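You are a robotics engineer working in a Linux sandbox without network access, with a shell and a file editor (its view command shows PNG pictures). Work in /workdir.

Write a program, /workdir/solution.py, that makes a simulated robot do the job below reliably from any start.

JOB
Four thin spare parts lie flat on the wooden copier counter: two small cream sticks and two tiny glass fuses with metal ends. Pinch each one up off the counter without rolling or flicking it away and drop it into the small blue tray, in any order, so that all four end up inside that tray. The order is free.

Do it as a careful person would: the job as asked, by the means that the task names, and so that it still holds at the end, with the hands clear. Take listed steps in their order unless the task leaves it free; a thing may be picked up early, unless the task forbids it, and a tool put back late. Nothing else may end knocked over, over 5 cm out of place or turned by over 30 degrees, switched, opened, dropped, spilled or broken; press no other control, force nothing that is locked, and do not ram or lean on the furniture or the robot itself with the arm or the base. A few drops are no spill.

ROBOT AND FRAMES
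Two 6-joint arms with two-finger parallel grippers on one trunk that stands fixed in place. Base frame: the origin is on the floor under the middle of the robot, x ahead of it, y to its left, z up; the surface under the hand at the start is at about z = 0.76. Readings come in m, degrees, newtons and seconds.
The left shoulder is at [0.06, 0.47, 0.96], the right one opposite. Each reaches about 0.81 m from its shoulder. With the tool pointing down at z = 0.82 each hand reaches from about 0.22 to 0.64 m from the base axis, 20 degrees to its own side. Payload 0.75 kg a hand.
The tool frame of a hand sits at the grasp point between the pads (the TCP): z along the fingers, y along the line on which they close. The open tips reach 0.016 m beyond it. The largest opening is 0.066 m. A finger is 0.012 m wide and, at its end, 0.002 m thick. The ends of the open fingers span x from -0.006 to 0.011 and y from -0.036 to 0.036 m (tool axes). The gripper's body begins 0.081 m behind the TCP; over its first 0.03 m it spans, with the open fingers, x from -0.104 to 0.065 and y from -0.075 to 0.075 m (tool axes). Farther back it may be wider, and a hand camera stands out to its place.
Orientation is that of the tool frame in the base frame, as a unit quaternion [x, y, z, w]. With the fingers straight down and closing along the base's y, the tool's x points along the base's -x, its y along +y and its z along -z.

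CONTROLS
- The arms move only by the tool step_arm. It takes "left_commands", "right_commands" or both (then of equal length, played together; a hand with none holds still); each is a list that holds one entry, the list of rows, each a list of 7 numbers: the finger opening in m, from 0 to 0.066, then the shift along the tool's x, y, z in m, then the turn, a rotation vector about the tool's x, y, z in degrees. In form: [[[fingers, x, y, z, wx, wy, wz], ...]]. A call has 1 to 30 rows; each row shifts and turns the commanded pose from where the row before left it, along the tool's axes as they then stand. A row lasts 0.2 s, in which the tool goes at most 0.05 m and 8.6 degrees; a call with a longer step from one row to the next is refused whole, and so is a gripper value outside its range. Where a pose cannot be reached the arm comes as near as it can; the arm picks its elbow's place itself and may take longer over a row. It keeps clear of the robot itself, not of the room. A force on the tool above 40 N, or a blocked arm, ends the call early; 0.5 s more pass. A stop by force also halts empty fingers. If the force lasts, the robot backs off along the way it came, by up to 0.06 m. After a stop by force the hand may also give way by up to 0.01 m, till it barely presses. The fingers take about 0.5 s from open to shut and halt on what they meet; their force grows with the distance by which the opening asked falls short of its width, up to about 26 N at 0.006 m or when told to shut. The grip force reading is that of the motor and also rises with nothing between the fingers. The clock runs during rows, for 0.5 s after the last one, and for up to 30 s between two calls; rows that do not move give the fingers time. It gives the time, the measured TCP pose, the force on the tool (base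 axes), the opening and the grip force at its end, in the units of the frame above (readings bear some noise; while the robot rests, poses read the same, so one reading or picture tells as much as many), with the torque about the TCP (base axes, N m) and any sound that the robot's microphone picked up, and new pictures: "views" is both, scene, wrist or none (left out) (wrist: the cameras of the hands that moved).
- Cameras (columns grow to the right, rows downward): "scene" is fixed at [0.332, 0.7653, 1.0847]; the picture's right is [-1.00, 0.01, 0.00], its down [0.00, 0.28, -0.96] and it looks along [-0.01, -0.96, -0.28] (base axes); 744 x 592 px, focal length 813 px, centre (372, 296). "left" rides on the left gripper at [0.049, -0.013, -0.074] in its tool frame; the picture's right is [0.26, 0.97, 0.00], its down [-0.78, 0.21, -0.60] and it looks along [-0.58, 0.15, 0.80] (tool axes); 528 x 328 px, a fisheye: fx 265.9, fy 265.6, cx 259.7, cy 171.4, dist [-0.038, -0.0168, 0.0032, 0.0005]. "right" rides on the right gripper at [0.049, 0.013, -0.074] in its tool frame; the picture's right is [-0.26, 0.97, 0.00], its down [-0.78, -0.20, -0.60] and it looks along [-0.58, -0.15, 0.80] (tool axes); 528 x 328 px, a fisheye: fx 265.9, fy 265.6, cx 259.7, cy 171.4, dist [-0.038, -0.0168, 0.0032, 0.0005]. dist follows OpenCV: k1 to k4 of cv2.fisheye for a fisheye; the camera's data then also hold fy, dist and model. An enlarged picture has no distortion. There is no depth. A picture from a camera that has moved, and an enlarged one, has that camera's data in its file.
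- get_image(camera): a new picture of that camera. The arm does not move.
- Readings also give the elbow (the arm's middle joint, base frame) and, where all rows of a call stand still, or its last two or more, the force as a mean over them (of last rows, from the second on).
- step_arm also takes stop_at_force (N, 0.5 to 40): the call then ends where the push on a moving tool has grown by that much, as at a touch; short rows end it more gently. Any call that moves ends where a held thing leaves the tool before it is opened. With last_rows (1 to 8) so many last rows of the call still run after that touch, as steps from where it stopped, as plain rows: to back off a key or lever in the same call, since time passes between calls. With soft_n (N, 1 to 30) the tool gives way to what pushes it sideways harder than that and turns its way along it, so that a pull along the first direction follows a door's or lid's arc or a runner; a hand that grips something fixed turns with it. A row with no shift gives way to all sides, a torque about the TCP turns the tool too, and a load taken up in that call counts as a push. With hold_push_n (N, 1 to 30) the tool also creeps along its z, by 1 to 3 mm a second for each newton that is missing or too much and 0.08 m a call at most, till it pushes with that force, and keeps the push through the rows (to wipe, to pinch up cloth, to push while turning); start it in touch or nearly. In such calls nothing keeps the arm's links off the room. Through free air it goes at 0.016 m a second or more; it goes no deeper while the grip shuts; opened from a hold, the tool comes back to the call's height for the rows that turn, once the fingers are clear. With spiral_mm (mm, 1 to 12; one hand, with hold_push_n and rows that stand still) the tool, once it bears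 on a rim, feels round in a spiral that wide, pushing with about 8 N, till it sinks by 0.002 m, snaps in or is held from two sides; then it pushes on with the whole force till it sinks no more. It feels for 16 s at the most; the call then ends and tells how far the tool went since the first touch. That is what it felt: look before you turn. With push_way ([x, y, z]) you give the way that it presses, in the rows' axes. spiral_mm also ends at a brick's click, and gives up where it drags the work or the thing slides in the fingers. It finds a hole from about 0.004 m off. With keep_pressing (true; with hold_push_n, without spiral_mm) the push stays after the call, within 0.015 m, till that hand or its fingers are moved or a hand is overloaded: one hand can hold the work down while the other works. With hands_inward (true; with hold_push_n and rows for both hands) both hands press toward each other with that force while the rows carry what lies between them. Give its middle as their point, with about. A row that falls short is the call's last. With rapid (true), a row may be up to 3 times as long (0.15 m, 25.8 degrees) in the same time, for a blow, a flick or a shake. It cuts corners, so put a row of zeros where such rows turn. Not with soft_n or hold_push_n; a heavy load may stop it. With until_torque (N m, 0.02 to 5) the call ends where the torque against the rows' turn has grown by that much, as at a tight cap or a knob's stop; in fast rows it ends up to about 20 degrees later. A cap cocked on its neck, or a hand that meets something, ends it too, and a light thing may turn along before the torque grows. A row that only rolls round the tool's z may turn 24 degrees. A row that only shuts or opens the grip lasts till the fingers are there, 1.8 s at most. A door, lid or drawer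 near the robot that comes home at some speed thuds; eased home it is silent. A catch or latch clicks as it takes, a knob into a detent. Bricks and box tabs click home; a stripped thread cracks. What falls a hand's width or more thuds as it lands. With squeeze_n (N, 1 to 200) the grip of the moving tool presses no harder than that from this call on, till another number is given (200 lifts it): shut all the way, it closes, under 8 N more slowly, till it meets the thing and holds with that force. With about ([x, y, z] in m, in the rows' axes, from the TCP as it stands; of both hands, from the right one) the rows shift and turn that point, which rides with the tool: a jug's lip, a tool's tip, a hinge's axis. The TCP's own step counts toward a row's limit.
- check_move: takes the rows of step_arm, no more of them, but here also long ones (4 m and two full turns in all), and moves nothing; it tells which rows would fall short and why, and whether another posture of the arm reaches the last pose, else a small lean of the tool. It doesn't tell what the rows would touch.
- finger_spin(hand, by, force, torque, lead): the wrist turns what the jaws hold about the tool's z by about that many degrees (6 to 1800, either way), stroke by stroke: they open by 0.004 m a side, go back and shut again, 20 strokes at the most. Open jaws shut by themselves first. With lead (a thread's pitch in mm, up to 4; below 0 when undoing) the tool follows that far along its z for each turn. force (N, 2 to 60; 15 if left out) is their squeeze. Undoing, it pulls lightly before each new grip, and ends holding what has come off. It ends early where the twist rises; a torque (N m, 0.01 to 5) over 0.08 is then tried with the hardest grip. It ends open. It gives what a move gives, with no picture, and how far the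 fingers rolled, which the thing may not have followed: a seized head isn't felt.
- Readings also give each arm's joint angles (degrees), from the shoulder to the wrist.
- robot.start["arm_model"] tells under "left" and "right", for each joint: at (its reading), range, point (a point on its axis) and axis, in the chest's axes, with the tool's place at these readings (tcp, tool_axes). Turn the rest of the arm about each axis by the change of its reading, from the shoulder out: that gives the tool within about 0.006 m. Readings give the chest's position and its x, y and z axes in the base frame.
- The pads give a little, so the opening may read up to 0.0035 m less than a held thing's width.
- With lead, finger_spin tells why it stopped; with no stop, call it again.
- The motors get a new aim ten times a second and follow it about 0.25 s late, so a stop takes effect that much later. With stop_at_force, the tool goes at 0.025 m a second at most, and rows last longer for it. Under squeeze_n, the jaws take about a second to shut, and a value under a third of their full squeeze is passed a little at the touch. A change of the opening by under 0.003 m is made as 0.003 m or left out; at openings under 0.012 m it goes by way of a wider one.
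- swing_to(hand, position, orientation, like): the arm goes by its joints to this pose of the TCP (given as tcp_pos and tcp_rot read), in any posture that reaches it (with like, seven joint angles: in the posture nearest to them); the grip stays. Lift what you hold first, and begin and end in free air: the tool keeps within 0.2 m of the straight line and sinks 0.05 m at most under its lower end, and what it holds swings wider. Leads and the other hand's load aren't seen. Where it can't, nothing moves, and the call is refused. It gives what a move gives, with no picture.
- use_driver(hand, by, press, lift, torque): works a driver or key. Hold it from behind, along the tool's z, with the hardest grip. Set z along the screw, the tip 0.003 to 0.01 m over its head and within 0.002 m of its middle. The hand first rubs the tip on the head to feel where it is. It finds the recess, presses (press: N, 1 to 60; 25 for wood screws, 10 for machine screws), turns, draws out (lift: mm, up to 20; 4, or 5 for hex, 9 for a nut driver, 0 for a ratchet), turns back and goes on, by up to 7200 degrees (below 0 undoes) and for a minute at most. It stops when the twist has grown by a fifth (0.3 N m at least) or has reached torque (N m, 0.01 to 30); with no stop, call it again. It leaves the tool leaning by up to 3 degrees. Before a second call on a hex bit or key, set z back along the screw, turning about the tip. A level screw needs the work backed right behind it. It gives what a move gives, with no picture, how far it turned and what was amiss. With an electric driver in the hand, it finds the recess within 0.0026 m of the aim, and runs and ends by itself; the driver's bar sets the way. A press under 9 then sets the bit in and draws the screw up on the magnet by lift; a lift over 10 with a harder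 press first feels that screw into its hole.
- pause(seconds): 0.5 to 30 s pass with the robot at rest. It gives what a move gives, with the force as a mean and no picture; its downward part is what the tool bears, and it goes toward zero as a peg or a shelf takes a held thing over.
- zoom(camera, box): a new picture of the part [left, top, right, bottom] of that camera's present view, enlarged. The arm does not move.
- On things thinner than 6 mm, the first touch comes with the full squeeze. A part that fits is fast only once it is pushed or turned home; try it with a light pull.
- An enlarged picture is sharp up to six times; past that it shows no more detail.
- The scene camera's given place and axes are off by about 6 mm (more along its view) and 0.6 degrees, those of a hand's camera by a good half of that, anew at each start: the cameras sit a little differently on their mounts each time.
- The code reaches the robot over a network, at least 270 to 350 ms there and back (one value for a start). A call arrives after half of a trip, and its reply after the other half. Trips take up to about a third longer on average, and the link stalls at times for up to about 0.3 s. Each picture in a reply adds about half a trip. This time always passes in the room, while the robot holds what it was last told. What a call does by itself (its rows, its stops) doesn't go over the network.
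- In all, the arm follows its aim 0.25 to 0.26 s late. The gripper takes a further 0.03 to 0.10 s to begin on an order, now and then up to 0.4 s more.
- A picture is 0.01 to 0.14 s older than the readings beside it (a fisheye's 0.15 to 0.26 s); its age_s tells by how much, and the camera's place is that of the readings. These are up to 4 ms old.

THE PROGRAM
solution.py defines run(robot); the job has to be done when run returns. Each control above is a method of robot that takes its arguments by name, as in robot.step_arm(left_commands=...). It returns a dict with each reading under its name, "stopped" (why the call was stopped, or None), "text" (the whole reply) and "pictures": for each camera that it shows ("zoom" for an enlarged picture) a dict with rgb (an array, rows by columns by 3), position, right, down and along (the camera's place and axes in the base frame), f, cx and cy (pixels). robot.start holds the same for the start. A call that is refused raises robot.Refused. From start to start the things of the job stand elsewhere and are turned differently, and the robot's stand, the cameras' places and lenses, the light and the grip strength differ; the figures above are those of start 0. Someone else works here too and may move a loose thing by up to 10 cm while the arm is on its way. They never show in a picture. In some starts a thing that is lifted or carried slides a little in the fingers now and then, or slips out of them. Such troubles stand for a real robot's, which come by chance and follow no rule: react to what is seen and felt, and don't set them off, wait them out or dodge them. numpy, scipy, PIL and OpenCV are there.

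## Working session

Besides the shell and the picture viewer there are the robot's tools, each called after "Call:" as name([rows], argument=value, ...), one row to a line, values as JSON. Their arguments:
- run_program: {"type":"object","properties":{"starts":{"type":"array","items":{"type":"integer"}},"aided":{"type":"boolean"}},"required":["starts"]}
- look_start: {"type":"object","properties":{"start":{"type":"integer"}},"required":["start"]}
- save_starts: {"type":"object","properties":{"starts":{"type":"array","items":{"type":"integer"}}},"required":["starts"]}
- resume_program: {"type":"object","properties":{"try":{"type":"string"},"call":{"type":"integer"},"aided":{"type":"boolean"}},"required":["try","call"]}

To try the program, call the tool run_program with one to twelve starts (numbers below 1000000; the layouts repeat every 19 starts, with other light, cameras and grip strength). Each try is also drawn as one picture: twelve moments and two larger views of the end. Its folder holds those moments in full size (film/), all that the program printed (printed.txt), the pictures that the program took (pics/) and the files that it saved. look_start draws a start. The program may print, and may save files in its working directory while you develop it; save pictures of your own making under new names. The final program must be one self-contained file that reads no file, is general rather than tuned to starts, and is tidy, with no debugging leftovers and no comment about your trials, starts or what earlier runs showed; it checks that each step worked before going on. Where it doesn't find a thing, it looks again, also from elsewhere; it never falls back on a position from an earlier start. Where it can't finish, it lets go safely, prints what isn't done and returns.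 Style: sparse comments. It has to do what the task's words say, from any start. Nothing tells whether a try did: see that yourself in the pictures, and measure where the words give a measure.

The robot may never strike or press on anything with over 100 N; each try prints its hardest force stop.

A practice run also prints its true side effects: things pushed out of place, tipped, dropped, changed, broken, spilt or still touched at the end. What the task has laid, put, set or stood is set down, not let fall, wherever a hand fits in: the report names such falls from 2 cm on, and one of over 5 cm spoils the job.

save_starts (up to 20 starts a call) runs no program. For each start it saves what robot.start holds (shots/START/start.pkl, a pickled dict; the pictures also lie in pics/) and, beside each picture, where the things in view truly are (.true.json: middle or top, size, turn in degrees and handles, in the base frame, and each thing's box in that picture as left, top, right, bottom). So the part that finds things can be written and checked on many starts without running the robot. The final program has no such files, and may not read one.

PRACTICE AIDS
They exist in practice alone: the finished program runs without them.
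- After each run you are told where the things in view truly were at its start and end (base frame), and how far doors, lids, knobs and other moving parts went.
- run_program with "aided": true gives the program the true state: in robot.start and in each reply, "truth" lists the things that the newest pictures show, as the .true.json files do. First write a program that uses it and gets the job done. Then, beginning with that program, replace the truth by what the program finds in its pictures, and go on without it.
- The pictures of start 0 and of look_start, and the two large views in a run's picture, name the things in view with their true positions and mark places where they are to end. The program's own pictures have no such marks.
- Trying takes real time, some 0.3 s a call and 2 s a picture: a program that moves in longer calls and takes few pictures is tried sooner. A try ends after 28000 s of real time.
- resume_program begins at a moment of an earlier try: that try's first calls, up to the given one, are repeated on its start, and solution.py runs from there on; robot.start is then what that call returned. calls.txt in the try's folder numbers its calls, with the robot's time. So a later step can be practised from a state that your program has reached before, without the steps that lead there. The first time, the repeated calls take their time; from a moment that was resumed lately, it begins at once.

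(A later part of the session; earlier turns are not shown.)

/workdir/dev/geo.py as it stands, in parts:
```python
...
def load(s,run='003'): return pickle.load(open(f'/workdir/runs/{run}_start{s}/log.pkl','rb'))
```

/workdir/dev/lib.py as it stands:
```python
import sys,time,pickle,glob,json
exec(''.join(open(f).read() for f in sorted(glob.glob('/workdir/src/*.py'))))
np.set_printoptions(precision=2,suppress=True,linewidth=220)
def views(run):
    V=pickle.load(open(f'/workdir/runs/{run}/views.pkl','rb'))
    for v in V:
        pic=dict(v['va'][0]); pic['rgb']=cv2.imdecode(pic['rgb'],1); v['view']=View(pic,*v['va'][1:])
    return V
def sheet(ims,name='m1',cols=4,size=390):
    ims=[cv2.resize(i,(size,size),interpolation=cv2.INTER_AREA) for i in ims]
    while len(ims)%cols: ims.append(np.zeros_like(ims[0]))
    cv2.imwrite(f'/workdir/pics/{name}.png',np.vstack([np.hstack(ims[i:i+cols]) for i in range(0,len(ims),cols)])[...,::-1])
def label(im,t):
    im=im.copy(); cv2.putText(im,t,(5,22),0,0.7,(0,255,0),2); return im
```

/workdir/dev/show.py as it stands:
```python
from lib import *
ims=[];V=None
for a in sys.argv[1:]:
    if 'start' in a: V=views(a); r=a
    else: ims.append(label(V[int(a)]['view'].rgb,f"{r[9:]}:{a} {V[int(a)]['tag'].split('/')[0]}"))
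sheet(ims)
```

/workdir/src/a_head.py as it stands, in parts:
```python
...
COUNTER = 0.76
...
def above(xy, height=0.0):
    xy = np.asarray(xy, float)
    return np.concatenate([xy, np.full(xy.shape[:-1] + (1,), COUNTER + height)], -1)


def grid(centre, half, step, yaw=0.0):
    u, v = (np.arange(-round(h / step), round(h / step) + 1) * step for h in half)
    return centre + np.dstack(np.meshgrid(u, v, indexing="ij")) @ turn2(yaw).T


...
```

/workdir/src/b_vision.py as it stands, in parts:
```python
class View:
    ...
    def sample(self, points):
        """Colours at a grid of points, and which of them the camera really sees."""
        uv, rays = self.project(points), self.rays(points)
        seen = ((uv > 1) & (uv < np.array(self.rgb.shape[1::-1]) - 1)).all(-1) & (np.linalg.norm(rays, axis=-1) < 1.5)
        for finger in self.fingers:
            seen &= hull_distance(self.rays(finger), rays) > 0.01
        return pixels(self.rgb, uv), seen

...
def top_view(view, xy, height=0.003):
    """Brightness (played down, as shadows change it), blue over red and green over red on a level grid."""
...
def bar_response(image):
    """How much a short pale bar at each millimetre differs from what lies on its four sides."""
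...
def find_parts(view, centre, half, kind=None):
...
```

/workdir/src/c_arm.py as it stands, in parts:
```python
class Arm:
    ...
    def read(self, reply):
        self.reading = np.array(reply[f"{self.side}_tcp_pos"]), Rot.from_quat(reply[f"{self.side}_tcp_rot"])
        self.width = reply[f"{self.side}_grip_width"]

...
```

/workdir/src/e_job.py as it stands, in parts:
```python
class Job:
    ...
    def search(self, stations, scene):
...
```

```bash
cd /workdir; python3 dev/summ.py 009_start2 009_start31 009_start34 | cut -c1-210; python3 dev/summ.py 009_start33 | cut -c1-200 | head -24
```

```text
== 009_start20
 |in0 z1 |S |in0 z5 |S
  18 r stick[465.4 -156.8] m0.42 | yaw120 lean-0 roll0 off[0. 0. 0.] w8 open22 cost0.4 |!! carry the part isn't where it was seen z9
  28 r stick[383.2 -175.1] m0.36 | yaw-55 lean-0 roll0 off[0. 0. 0.] w8 open22 cost0.6 |touch 0.7 n6 miss[0.5 0.9 2.4] Fz12.2 |w0.007 |in1 z17
  57 l stick[574.9 126.5] m0.47 | yaw312 lean30 roll0 off[3. 0. 2.5] w40 open54 cost5.2 |touch -1.6 n5 miss[1.4 -1.1 2.5] Fz5.6 |w0.0395 |in2 z25
  89 r fuse[457.7 -296.2] m0.47 | yaw21 lean5 roll0 off[1. 0. 0.4] w6 open20 cost0.1 |touch -0.9 n5 miss[-0.7 -0. 2.1] Fz18.3 |w0.0056 |in3 z31
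 118 l fuse[564.6 256.4] m0.51 | yaw-79 lean-0 roll0 off[0. 0. 0.] w6 open20 cost0.2 |touch 0.8 n5 miss[0.8 -0.2 2.3] Fz11.7 |w0.0056 |in4 z37
== 009_start21
 |in0 z3 |S |in0 z7 |S
  23 l stick[355.1 40.5] m0.31 | yaw40 lean-10 roll3 off[10. 0. 1.5] w8 open22 cost2.6 |touch -6.6 n9 miss[-0.7 -0.8 2.5] Fz11.9 |w0.0071 |HIGH |w0.0071 |in1 z17
  62 r fuse[490. -246.2] m0.35 | yaw325 lean-0 roll0 off[0. 0. 0.] w32 open46 cost3.2 |touch 0.8 n6 miss[0.6 0. 2.5] Fz13.6 |w0.0314 |in2 z23
  90 r stick[325.5 -257.4] m0.36 |!! carry the part isn't where it was seen z24
  97 l fuse[539.6 92.1] m0.37 | yaw-11 lean15 roll0 off[3. 0. 1.3] w6 open20 cost0.7 |touch -3.3 n8 miss[-0.2 0. 2.5] Fz12.3 |w0.0056 |in3 z34
 132 r stick[481.5 -118.2] m0.37 | yaw-7 lean-0 roll0 off[0. 0. 0.] w8 open22 cost0.1 |touch -0.8 n5 miss[-0.3 0.6 2.5] Fz9.4 |w0.0074 |HIGH |w0.0074 |in4 z40
== 009_start22
 |in0 z1 |S |in0 z8 |S
  25 l stick[404.5 300.4] m0.36 | yaw248 lean-5 roll0 off[7. 0. 0.4] w8 open22 cost1.0 |touch 0.2 n5 miss[-0.5 0.2 2.3] Fz18.4 |w0.0074 |in1 z16
  53 r fuse[456.2 -48.4] m0.39 | yaw36 lean10 roll0 off[2. 0. 0.9] w6 open20 cost0.3 |!! carry the part isn't where it was seen z18
  63 r fuse[351.7 -28.6] m0.39 | yaw41 lean10 roll0 off[-0.7 -0. 0.9] w6 open20 cost0.5 |touch 1.3 n5 miss[0.5 0.3 2.6] Fz11.7 |w0.0061 |HIGH |w0.0061 |in2 z29
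  99 r stick[492.1 -131.8] m0.45 | yaw-48 lean-0 roll0 off[0. 0. 0.] w8 open22 cost0.5 |touch 3.1 n7 miss[0.8 0.1 2.5] Fz15.9 |w0.0072 |in3 z38
 135 l fuse[455.3 273.4] m0.46 | yaw255 lean-0 roll0 off[0. 0. 0.] w6 open20 cost0.4 |touch -0.2 n6 miss[-0. 0.1 2.4] Fz17.5 |w0.0054 |in4 z44
== 009_start24
 |in0 z1 |S |in0 z5 |S
  19 l stick[337.6 241.1] m0.33 | yaw49 lean-0 roll0 off[0. 0. 0.] w8 open22 cost0.5 |!! carry the part isn't where it was seen z9
  30 r stick[306.6 -204.8] m0.33 | yaw58 lean-10 roll3 off[10. 0. 1.5] w8 open22 cost2.9 |touch -1.1 n5 miss[-1. -1.2 2.3] Fz18.5 |w0.007 |in1 z17
  58 l stick[341.2 184.2] m0.34 | yaw228 lean-0 roll0 off[0. 0. 0.] w8 open22 cost0.5 |touch -2.8 n6 miss[-0.3 -0.1 2.3] Fz16.3 |w0.007 |in2 z23
  86 l fuse[468.6 171.2] m0.34 | yaw8 lean-0 roll0 off[0. 0. 0.] w6 open20 cost0.1 |touch -3.5 n7 miss[-0.8 -0.2 2.5] Fz13. |w0.0056 |in3 z29
 117 r fuse[380.3 -171.8] m0.37 | yaw20 lean-0 roll0 off[0. 0. 0.] w6 open20 cost0.0 |touch -1.7 n6 miss[-0.7 -0.2 2.4] Fz16.3 |w0.0056 |in4 z35
== 009_start25
 |in0 z1 |S |in0 z5 |S
  18 r stick[517.1 -150.2] m0.38 | yaw-38 lean10 roll0 off[-2. -0. 0.9] w8 open22 cost0.8 |touch -1.2 n6 miss[-0.1 1.6 2.5] Fz7.1 |w0.0074 |in1 z13
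  47 l fuse[304.2 176.9] m0.39 | yaw61 lean-20 roll11 off[-0.3 0. 3.7] w6 open20 cost7.7 |!! carry the part isn't where it was seen z15
  58 r fuse[401. -216.7] m0.42 | yaw72 lean-0 roll0 off[0. 0. 0.] w6 open20 cost0.1 |touch -1.4 n6 miss[0.1 -0.2 2.5] Fz13.7 |w0.0058 |in2 z23
  88 l fuse[337.6 113.8] m0.47 | yaw248 lean-0 roll0 off[0. 0. 0.] w6 open20 cost0.2 |touch -0.6 n5 miss[0.2 0.8 2.4] Fz15.1 |w0.0054 |in3 z31 |in3 z34 |S |in3 z37 |S
 137 l stick[485.5 -14.7] m0.33 | yaw-82 lean30 roll0 off[-1. -0. 2.5] w8 open22 cost2.4 |touch -2.5 n7 miss[2.2 -1.1 2.3] Fz9.8 |w0.0067 |in4 z47
== 009_start31
 |in0 z1 |S |in0 z8 |S
  25 l stick[432.1 203.9] m0.32 | yaw2 lean-0 roll0 off[0. 0. 0.] w8 open22 cost0.1 |touch -0.2 n4 miss[1.4 -1.1 2.1] Fz12.8 |w0.0069 |in1 z16
  52 r stick[611.8 -118.4] m0.33 | yaw31 lean25 roll0 off[-5. -0. 2.1] w8 open22 cost2.0 |touch 0.6 n6 miss[1.6 0.8 2.4] Fz7.8 |w0.0076 |in2 z25
  87 l fuse[570.1 144.3] m0.38 | yaw4 lean20 roll0 off[3. 0. 1.7] w6 open20 cost1.2 |touch -5.6 n7 miss[1. -0.4 2.4] Fz6.7 |w0.0055 |HIGH |w0.0055 |in3 z31
 121 r fuse[590.5 -236.9] m0.47 | yaw125 lean-10 roll-6 off[3.3 0. 1.9] w6 open20 cost2.0 |touch 1.3 n6 miss[1.1 1.3 2.5] Fz7.7 |w0.006 |in4 z40
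== 009_start34
 |!! gauge it is out of reach z |S |in0 z3 |S
  16 l stick[470.5 149. ] m0.30 | yaw-73 lean-0 roll0 off[0. 0. 0.] w8 open22 cost0.1 |touch 1.1 n5 miss[0.1 1.2 2.4] Fz20.4 |w0.0072 |!! gauge it is out of reach z13
  51 r stick[338.1 -105.9] m0.31 | yaw45 lean-0 roll0 off[0. 0. 0.] w8 open22 cost0.0 |touch -0.6 n6 miss[-0.3 -0.5 2.4] Fz19.8 |w0.0072 |in2 z21
  79 r fuse[354.6 -208.9] m0.36 | yaw71 lean-0 roll0 off[0. 0. 0.] w6 open20 cost0.1 |touch -1.0 n5 miss[0.1 -0.3 2.5] Fz16.6 |w0.0056 |in3 z27
 108 l fuse[404.7 153.4] m0.40 | yaw233 lean-0 roll0 off[0. 0. 0.] w6 open20 cost0.5 |touch 1.2 n4 miss[-0.2 0.6 2.5] Fz11.9 |w0.0056 |!! gauge it is out of reach z33 |!! look_around it is out of reach z33 |!! 
== 009_start33
 |in0 z2 |S |in0 z6 |S
  21 l stick[372.3 76.4] m0.30 | yaw255 lean10 roll0 off[2. 0. 0.9] w8 open22 cost0.6 |touch -0.9 n6 miss[1.1 -0.8 2.1] Fz10. |w0.0068 |in1 z14
  50 r stick[492.1 -127.1] m0.40 | yaw39 lean5 roll0 off[1. 0. 0.4] w8 open22 cost0.1 |touch 4.2 n7 miss[0.5 1. 2.5] Fz16.9 |w0.0072 |in2 z23
  86 l fuse[389.1 163.7] m0.40 | yaw8 lean-0 roll0 off[0. 0. 0.] w6 open20 cost0.2 |touch 0.4 n4 miss[0.4 -0.6 2.3] Fz15.4 |w0.0057 |in3 z29
 114 r fuse[589.1 -134.8] m0.47 | yaw20 lean20 roll0 off[3. 0. 1.7] w32 open46 cost4.3 |!! carry the part isn't where it was seen z31
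 124 r fuse[678. -136.8] m0.42 |!! carry the part isn't where it was seen z34
 130 r fuse[609.6 -11. ] m0.42 |!! carry it is out of reach z36
 135 l stick[388.9 79.9] m0.50 |!! carry the part isn't where it was seen z39
 142 r fuse[671.5 -128.4] m0.48 | yaw15 lean40 roll7 off[3. 0. 4.1] w6 open16 cost14.1 |!! carry the part isn't where it was seen z44 |in3 z50 |S |in3 z53 |S
 176 r fuse[670.3 -125.1] m0.47 | yaw13 lean40 roll6 off[3. 0. 4.2] w6 open20 cost8.8 |!! carry the part isn't where it was seen z57 |in3 z60 |S |in3 z65 |S
 207 l stick[318. 53.6] m0.80 |!! carry the part isn't where it was seen z70
 214 r fuse[665.9 -197.3] m0.87 |!! carry the part isn't where it was seen z73
 220 r fuse[675.9 -121.4] m0.37 |!! carry it is out of reach z75
 225 l stick[312.1 29.3] m0.99 |!! carry the part isn't where it was seen z78
 232 r stick[307.1 35.4] m0.67 |!! carry the part isn't where it was seen z81
 239 l fuse[266.5 85.7] m0.91 | yaw-71 lean-0 roll0 off[0. 0. 0.] w8 open22 cost40.0 |!! carry the part isn't where it was seen z85
 251 r fuse[249.7 -75.7] m0.57 |!! carry the part isn't where it was seen z88
 257 r fuse[271.1 -51.3] m0.82 |!! carry the part isn't where it was seen z91
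 263 r fuse[284. -33.7] m0.66 |!! carry the part isn't where it was seen z94
 269 r fuse[260.9 -161. ] m0.50 |!! carry the part isn't where it was seen z97
 276 l fuse[262.3 47.3] m0.54 |!! carry the part isn't where it was seen z100
 283 r fuse[295.6 -67.7] m0.56 |!! carry the part isn't where it was seen z103
 289 r fuse[268.3 -179.1] m0.49 |!! carry the part isn't where it was seen z106Exception ignored on flushing sys.stdout:
BrokenPipeError: [Errno 32] Broken pipe
```

View /workdir/runs/009_start33/film.png

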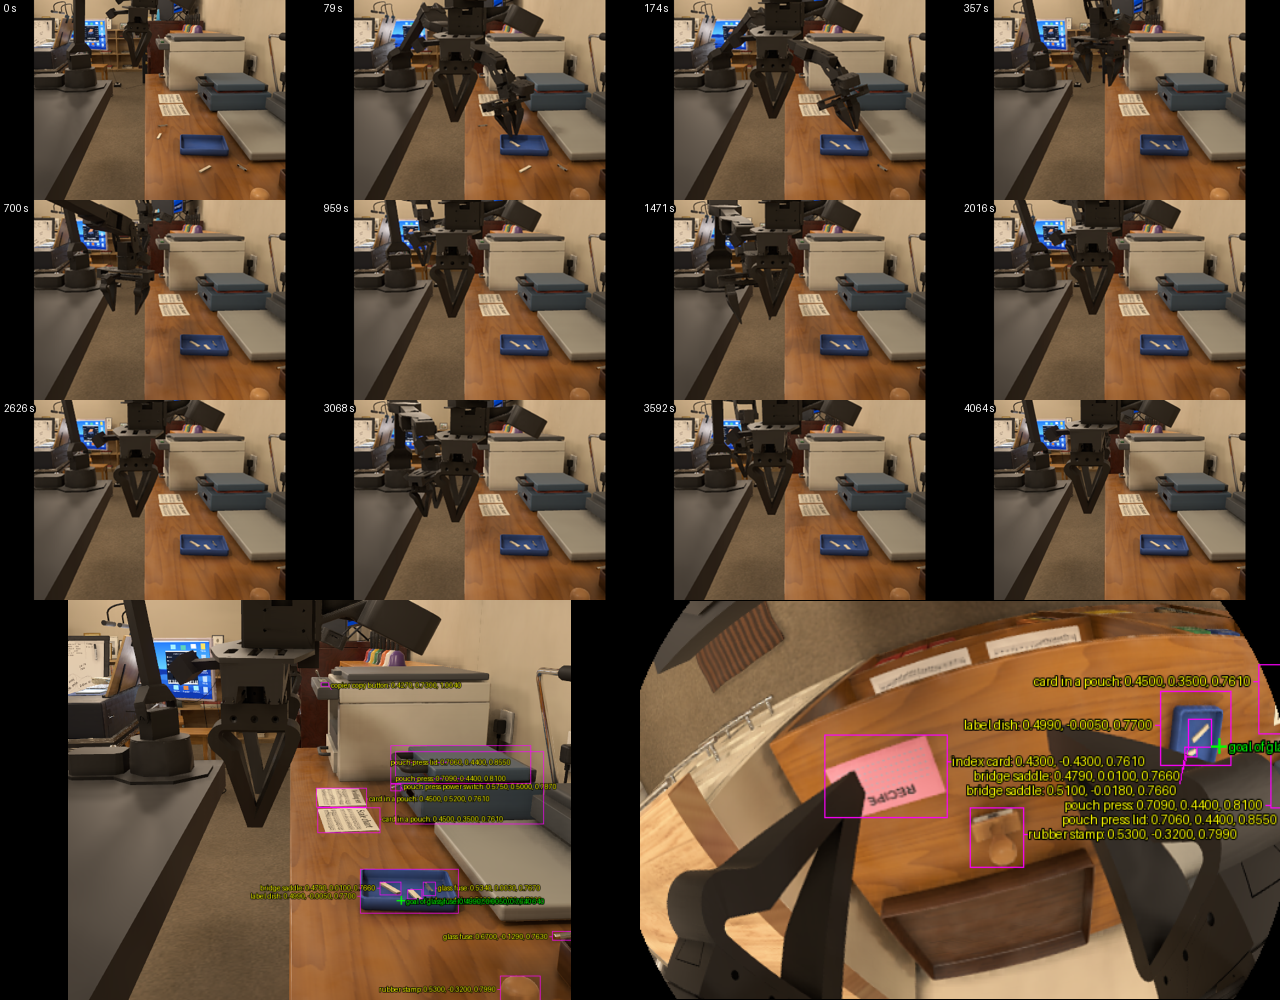

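```bash
cd /workdir; cd dev; python3 show.py 009_start33 30 31 32 34 43 44 56 57; cd ..; awk '/^\[12[4-6] |^\[14[2-9] |^\[17[6-9] |^\[18[0-2] /' runs/009_start33/log.txt | grep -v ">>" | cut -c1-250; grep -h "correct right" runs/009_start33/log.txt | head -4; grep -h "tray_contents\|>> gauge" runs/009_start33/log.txt | head -4
```

```text
[124 t207]       zoom 33 look_around/attempt/fetch
[124 t207]    find_parts -> (fuse[ 675.  -134.1] y12 m0.55 [36.5   5.75  0.69  0.21 -0.29 -0.96  0.    0.54])
[124 t207]    plan_pinch -> None
[124 t207]    plan_pinch -> pinch yaw16 lean40 roll0 off[ 0.3 -0.   3.2] w6 open20 cost5.8
[125 t212]       move r [ 670.1 -157.2  120. ] R[ 28.8 -44.   -1.1] miss [-2.5 -3.8 -1.7] D0.550 F [-20.   -9.1   1.9] w66.1 g0.0
[126 t212]       zoom 34 sight/approach/carry/attempt/fetch
[126 t212]    find_parts -> ()
[126 t212] !! approach the part isn't where it was seen
[126 t212] !! carry the part isn't where it was seen
[142 t251]       move l [330. 330. 220.] R[0. 0. 0.] miss [0.5 0.4 3.5] D0.388 F [12.1 -6.9  1.9] w66.1 g0.1
[143 t255]       move r [ 659.9 -159.   120. ] R[ 87.6 -22.4 -34.1] miss [-3.1  2.2 -1.2] D0.551 F [-18.8 -10.9   1.3] w66.1 g0.0
[144 t255]       zoom 42 sight/approach/carry/attempt/fetch
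[144 t255]    find_parts -> (fuse[ 669.1 -124.8] y15 m0.32 [32.25  6.38  0.94  0.34 -0.28 -1.07  0.    0.47])
[144 t255]    find_tray -> None
[144 t255]    plan_pinch -> pinch yaw15 lean40 roll7 off[3.  0.  4.1] w6 open16 cost14.1
[145 t260]       move r [ 637.4 -140.6  120. ] R[ 15.  -40.    6.8] miss [-0.1 -2.9 -2.1] D0.541 F [10.   4.1 -5.5] w21.7 g0.0
[146 t261]       grip 0.0155 -> 0.0156 0.1 [0.6309, -0.1467, 0.8905] [3.9, 1.6, -5.5]
[147 t263]       move r [ 637.4 -140.6   49.1] R[ 15.  -40.    6.8] miss [2.8 1.7 4.6] D0.534 F [4.6 2.8 4.5] w15.6 g0.1
[148 t263]       zoom 43 sight/approach/carry/attempt/fetch
[148 t263]    find_parts -> (fuse[ 665.9 -118.7] y14 m1.37 [39.75  4.25  0.39  0.51 -0.27 -0.99  0.    0.42])
[148 t263]    approach -> (fuse[ 665.9 -118.7] y14 m1.37 [39.75  4.25  0.39  0.51 -0.27 -0.99  0.    0.42], pinch yaw15 lean40 roll7 off[3.  0.  4.1] w6 open16 cost14.1, .)
[149 t266]       move r [ 654.8 -124.4   22.1] R[ 13.9 -40.    6.8] miss [-1.  -0.4  0. ] D0.558 F [-19.7 -14.1   4.1] w15.6 g0.1
[176 t323]       move l [330. 330. 220.] R[0. 0. 0.] miss [-0.1  1.5  2.7] D0.388 F [14.6 -7.1  1.1] w66.1 g0.2
[177 t327]       move r [ 637.9 -138.3  120. ] R[-28.4 -22.2  31.7] miss [-3.   3.6 -3.1] D0.549 F [-17.7 -10.2   1.1] w65.7 g0.0
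[178 t327]       zoom 56 sight/approach/carry/attempt/fetch
[178 t327]    find_parts -> (fuse[ 666.3 -120.3] y13 m0.44 [34.75  4.88  0.68  0.31 -0.26 -0.93  0.    0.52], fuse[615.6 -91. ] y-6 m0.92 [26.75  4.63  0.33  0.16 -0.5  -1.05  0.    0.81])
[178 t327]    find_tray -> None
[178 t327]    plan_pinch -> pinch yaw13 lean40 roll6 off[3.  0.  4.2] w6 open20 cost8.8
[179 t332]       move r [ 633.8 -133.9  120. ] R[ 13.4 -40.    5.6] miss [-2.2  1.6 -0.8] D0.544 F [21.3 14.3 -2.5] w22.4 g0.0
[180 t333]       move r [ 633.8 -133.9   49.2] R[ 13.4 -40.    5.6] miss [ 0.7 -1.3  2.6] D0.537 F [4.5 3.1 5.8] w21.7 g0.0
[181 t333]       zoom 57 sight/approach/carry/attempt/fetch
[181 t333]    find_parts -> ()
[181 t333] !! approach the part isn't where it was seen
[181 t333] !! carry the part isn't where it was seen
[182 t336]       move r [ 634.5 -135.2  120. ] R[ 14.2 -40.2   4.8] miss [-2.1 -0.9 -2.6] D0.543 F [-0.9  0.3 -7.6] w21.7 g0.0
[ 16 t27]    correct right [ 3.8 -2.5  1.4] rise5.7 lens [ 47.6  14.2 -94.1]
[ 85 t140]    correct right [ 1.6 -1.8  1.4] rise3.0 lens [ 47.6  14.2 -94.1]
[164 t294]    correct right [ 1.8 -1.9  1.4] rise3.2 lens [ 47.6  14.2 -94.1]
[188 t350]    correct right [ 4.2 -3.   1.4] rise3.0 lens [ 47.6  14.2 -94.1]
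[  3 t5] >> gauge (., left, tray[509.1  23.9] y-6.5)
[  8 t11]    tray_contents -> ()
[ 13 t24] >> gauge (., right, tray[509.1  23.9] y-6.5)
[ 16 t27]    tray_contents -> ()
```

View /workdir/pics/m1.png

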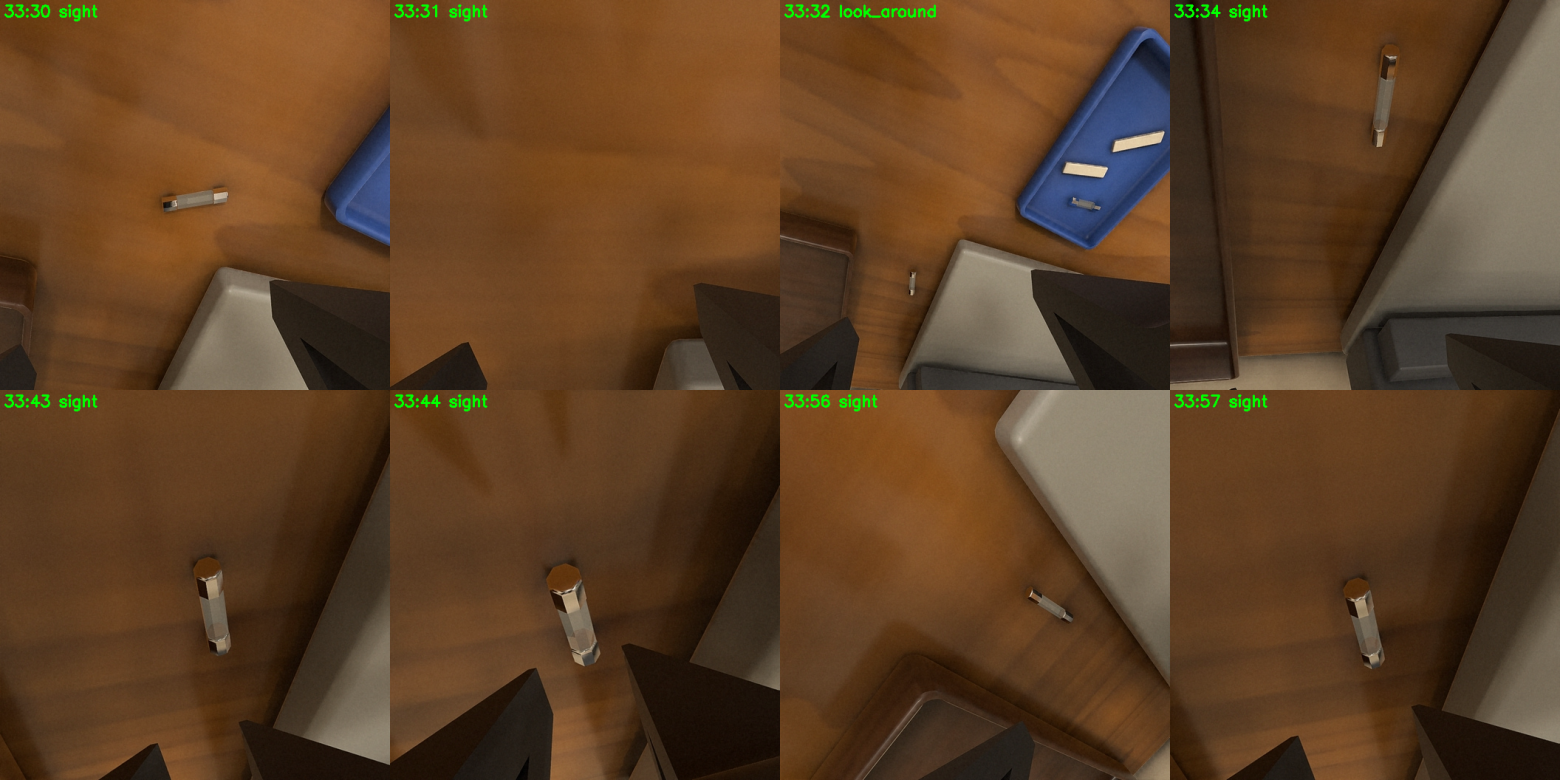

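```bash
cd /workdir/dev; ls -la ../runs/009_start33/views.pkl; cat > t11.py <<'E'
from lib import *
import re
V=views('009_start33'); L=open('/workdir/runs/009_start33/log.txt').read().split('\n')
ims=[];z=0;F=[]
for l in L:
    m=re.search(r'zoom (\d+) (\w+)',l)
    if m: z=int(m[1]); tag=m[2]
    if 'find_parts ->' in l and z>32:
        for m in re.finditer(r'(stick|fuse)\[\s*(\S+)\s+(\S+?)\s*\] y(\S+) m(\S+) (\[.*?\])',l):
            xy=np.array([float(m[2]),float(m[3])])/1000
            if np.linalg.norm(xy-[0.67,-0.127])>0.025 and tag!='sight': F.append((z,m[1],xy,float(m[4]),float(m[5]),np.array(m[6][1:-1].split(),float)))
print(len(F)); X=np.array([f[2] for f in F]); print(np.histogram(X[:,0],np.arange(0.1,0.85,0.025)))
D=np.array([f[5] for f in F]); print('ground',np.histogram(D[:,5],np.arange(-1.4,-0.2,0.1)))
G=[f for f in F if f[4]<0.75]; on=[f for f in F if f[2][0]>0.335]
print(len(G),len(on))
for z,k,xy,y,m,d in G[::max(1,len(G)//16)][:16]+on[::max(1,len(on)//16)][:16]:
    rgb,seen=V[z]['view'].sample(above(grid(xy,(0.05,0.05),0.0005),0.003)); rgb[~seen]*=0.6
    ims.append(label(rgb.astype(np.uint8),f"{k[0]}{xy[0]*1000:.0f},{xy[1]*1000:.0f} {m}"))
sheet(ims,cols=8,size=196)
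E
python3 t11.py; python3 - <<'E'
import pickle,numpy as np,cv2
ims=[]
for s in (0,2,3,12,6,9):
    p=pickle.load(open(f'/workdir/shots/{s}/start.pkl','rb'))['pictures']['scene']; print(s,p['position']); ims.append(cv2.resize(p['rgb'],(496,394)))
cv2.imwrite('/workdir/pics/m2.png',np.vstack([np.hstack(ims[:3]),np.hstack(ims[3:])])[...,::-1])
E
```

```text
-rw-r--r-- 1 agent agent 78194480 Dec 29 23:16 ../runs/009_start33/views.pkl
348
(array([  0,   0,   0,   2,  18, 101, 162,  34,  24,   3,   0,   0,   0,   0,   0,   0,   2,   1,   0,   0,   0,   0,   1,   0,   0,   0,   0,   0,   0]), array([0.1 , 0.12, 0.15, 0.17, 0.2 , 0.22, 0.25, 0.27, 0.3 , 0.32, 0.35, 0.37, 0.4 , 0.42, 0.45, 0.47, 0.5 , 0.52, 0.55, 0.57, 0.6 , 0.62, 0.65, 0.67, 0.7 , 0.72, 0.75, 0.77, 0.8 , 0.82]))
ground (array([90, 84, 68, 40, 18,  6,  2,  1,  1,  0,  0]), array([-1.4, -1.3, -1.2, -1.1, -1. , -0.9, -0.8, -0.7, -0.6, -0.5, -0.4, -0.3]))
168 5
0 [0.332  0.7653 1.0847]
2 [0.4028 0.666  1.1674]
3 [0.2346 0.7996 1.1736]
12 [ 0.1158 -0.7341  1.0507]
6 [0.665  0.6214 1.1761]
9 [0.8151 0.5683 1.2504]
```

View /workdir/pics/m1.png

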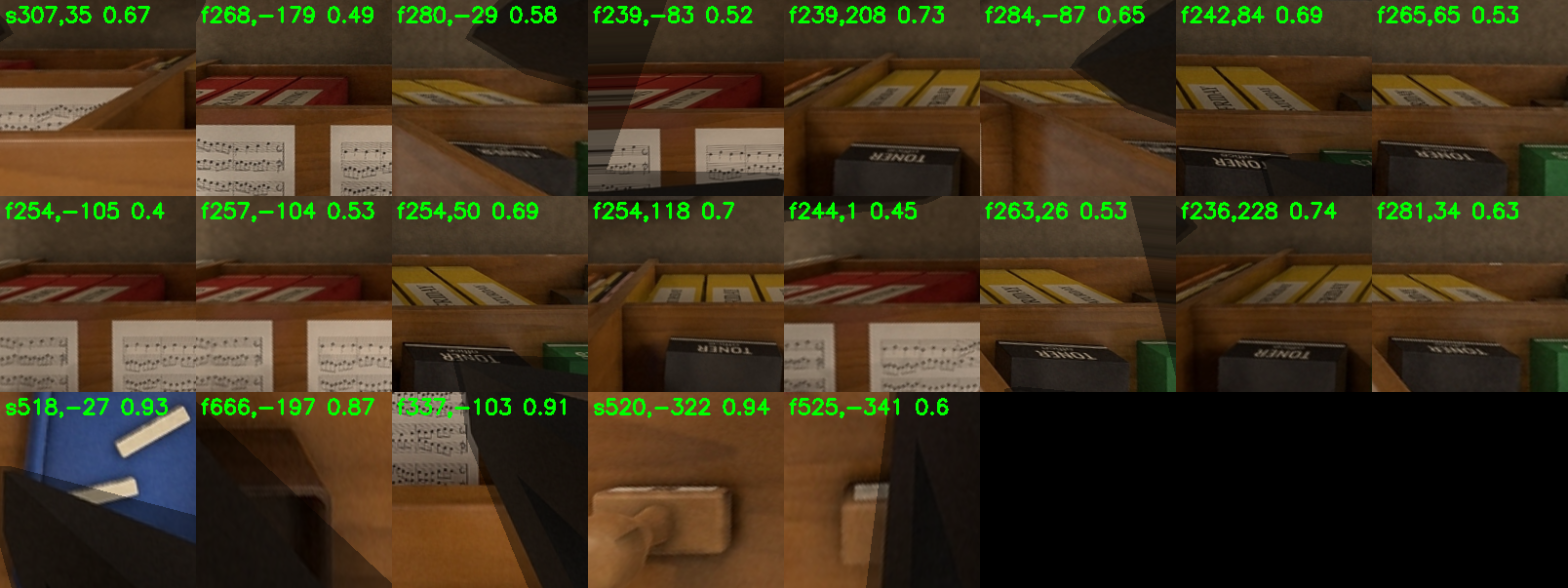

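View /workdir/pics/m2.png

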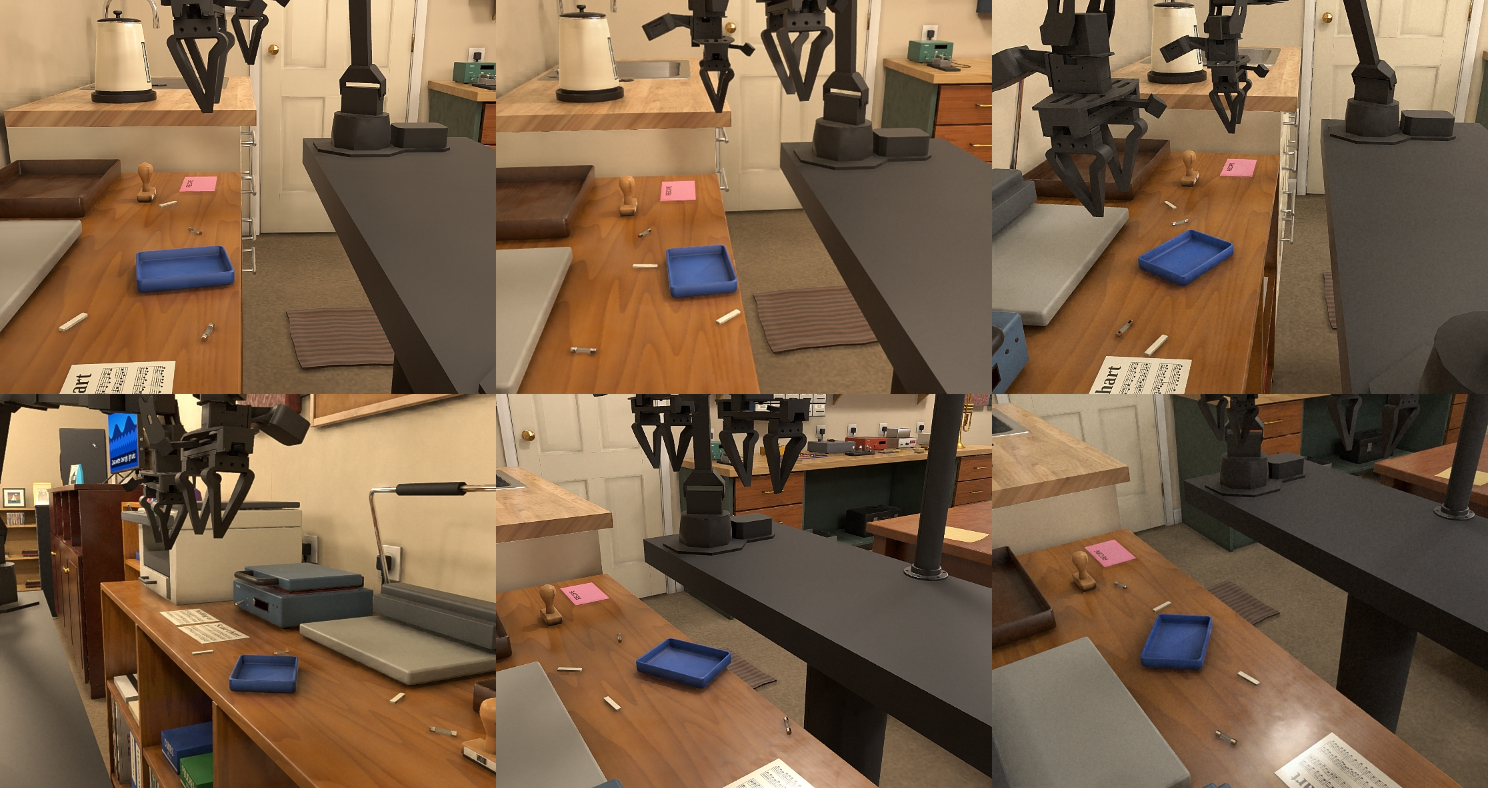

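```bash
cd /workdir/dev; cat > t9.py <<'E'
from lib import *
import lib
ims=[]
mp=measure_part
def measure_part(view,xy,yaw,kind=None):
    p=mp(view,xy,yaw,kind); print('     ',(xy*1000).round(),round(np.degrees(yaw)),'->',p.kind,(p.xy*1000).round(1),round(np.degrees(p.yaw)),f'm{p.misfit:.2f}',np.array(p.dbg)) if np.linalg.norm(xy-c)<0.025 else 0; return p
lib.measure_part=measure_part
R={}
for a in sys.argv[1:]:
    if 'start' in a: V=views(a); continue
    z=int(a); v=V[z]['view']; c=V[z]['centre'][:2]; ht=V[z]['tip'][2]-COUNTER
    h,k=(0.07,None) if ht>0.08 else (0.04,'fuse')
    xy=grid(c,(h,h),0.001); im,seen=top_view(v,xy); rr,y=bar_response(im)
    rgb,_=v.sample(above(grid(c,(h,h),h/195),0.003))
    ims+= [label(rgb.astype(np.uint8),a), cv2.cvtColor(np.clip(rr*300,0,255).astype(np.uint8),cv2.COLOR_GRAY2RGB)]
    d=above(c)-v.position; print(z,'angle',np.degrees(np.arctan2(np.hypot(*d[:2]),-d[2])).round(),'max',rr.max()); find_parts(v,c,(h,h),k)
sheet(ims,cols=4)
E
python3 t9.py 009_start33 34 43 44 57
```

```text
34 angle 38.0 max 0.70147055
      [ 665. -123.] 20 -> fuse [ 668.9 -122. ] 14 m1.03 [25.5   5.5   0.75  0.16 -0.28 -0.97  0.    1.29]
      [ 664. -118.] 40 -> fuse [ 668.9 -122. ] 14 m1.07 [25.25  5.5   0.74  0.17 -0.28 -0.97  0.    1.26]
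      [ 681. -118.] 20 -> fuse [ 668.8 -122. ] 14 m1.03 [25.5   5.5   0.74  0.16 -0.28 -0.97  0.    1.25]
      [ 664. -128.] 170 -> fuse [ 668.8 -121.9] 14 m1.03 [25.5   5.62  0.74  0.17 -0.28 -0.97  0.    1.18]
43 angle 54.0 max 0.6888271
      [ 671. -118.] 20 -> fuse [ 668.8 -118.7] 11 m0.40 [33.75  5.25  0.76  0.41 -0.26 -1.    0.    0.79]
      [ 668. -114.] 160 -> fuse [ 666.5 -116.4] -8 m1.83 [35.75 11.62  0.23  0.22 -0.72 -1.01  0.    3.37]
      [ 655. -117.] 150 -> fuse [ 649.4 -113.2] -37 m5.81 [60.   12.62  0.05  0.14 -0.81 -1.    0.    0.49]
44 angle 60.0 max 0.5014344
      [ 671. -120.] 10 -> fuse [ 666.5 -120. ] 11 m1.82 [42.    5.25  0.59  0.51 -0.27 -0.9   0.    1.15]
      [ 671. -115.] 30 -> fuse [ 666.4 -120.1] 11 m1.82 [42.    5.5   0.58  0.51 -0.27 -0.9   0.    1.19]
      [ 650. -117.] 130 -> fuse [ 643.8 -116.2] -26 m7.43 [59.5   5.12  0.04  0.01 -0.76 -0.92  0.    0.31]
57 angle 55.0 max 0.594963
      [ 666. -120.] 0 -> fuse [ 669.9 -118.9] 12 m1.64 [41.25  5.38  0.68  0.45 -0.26 -0.95  0.    0.82]
      [ 682. -116.] 20 -> fuse [ 670. -119.] 11 m1.64 [41.25  5.5   0.68  0.45 -0.26 -0.95  0.    0.86]
      [ 674. -114.] 20 -> fuse [ 670.  -118.9] 11 m1.59 [41.    5.38  0.68  0.45 -0.26 -0.95  0.    0.82]
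```

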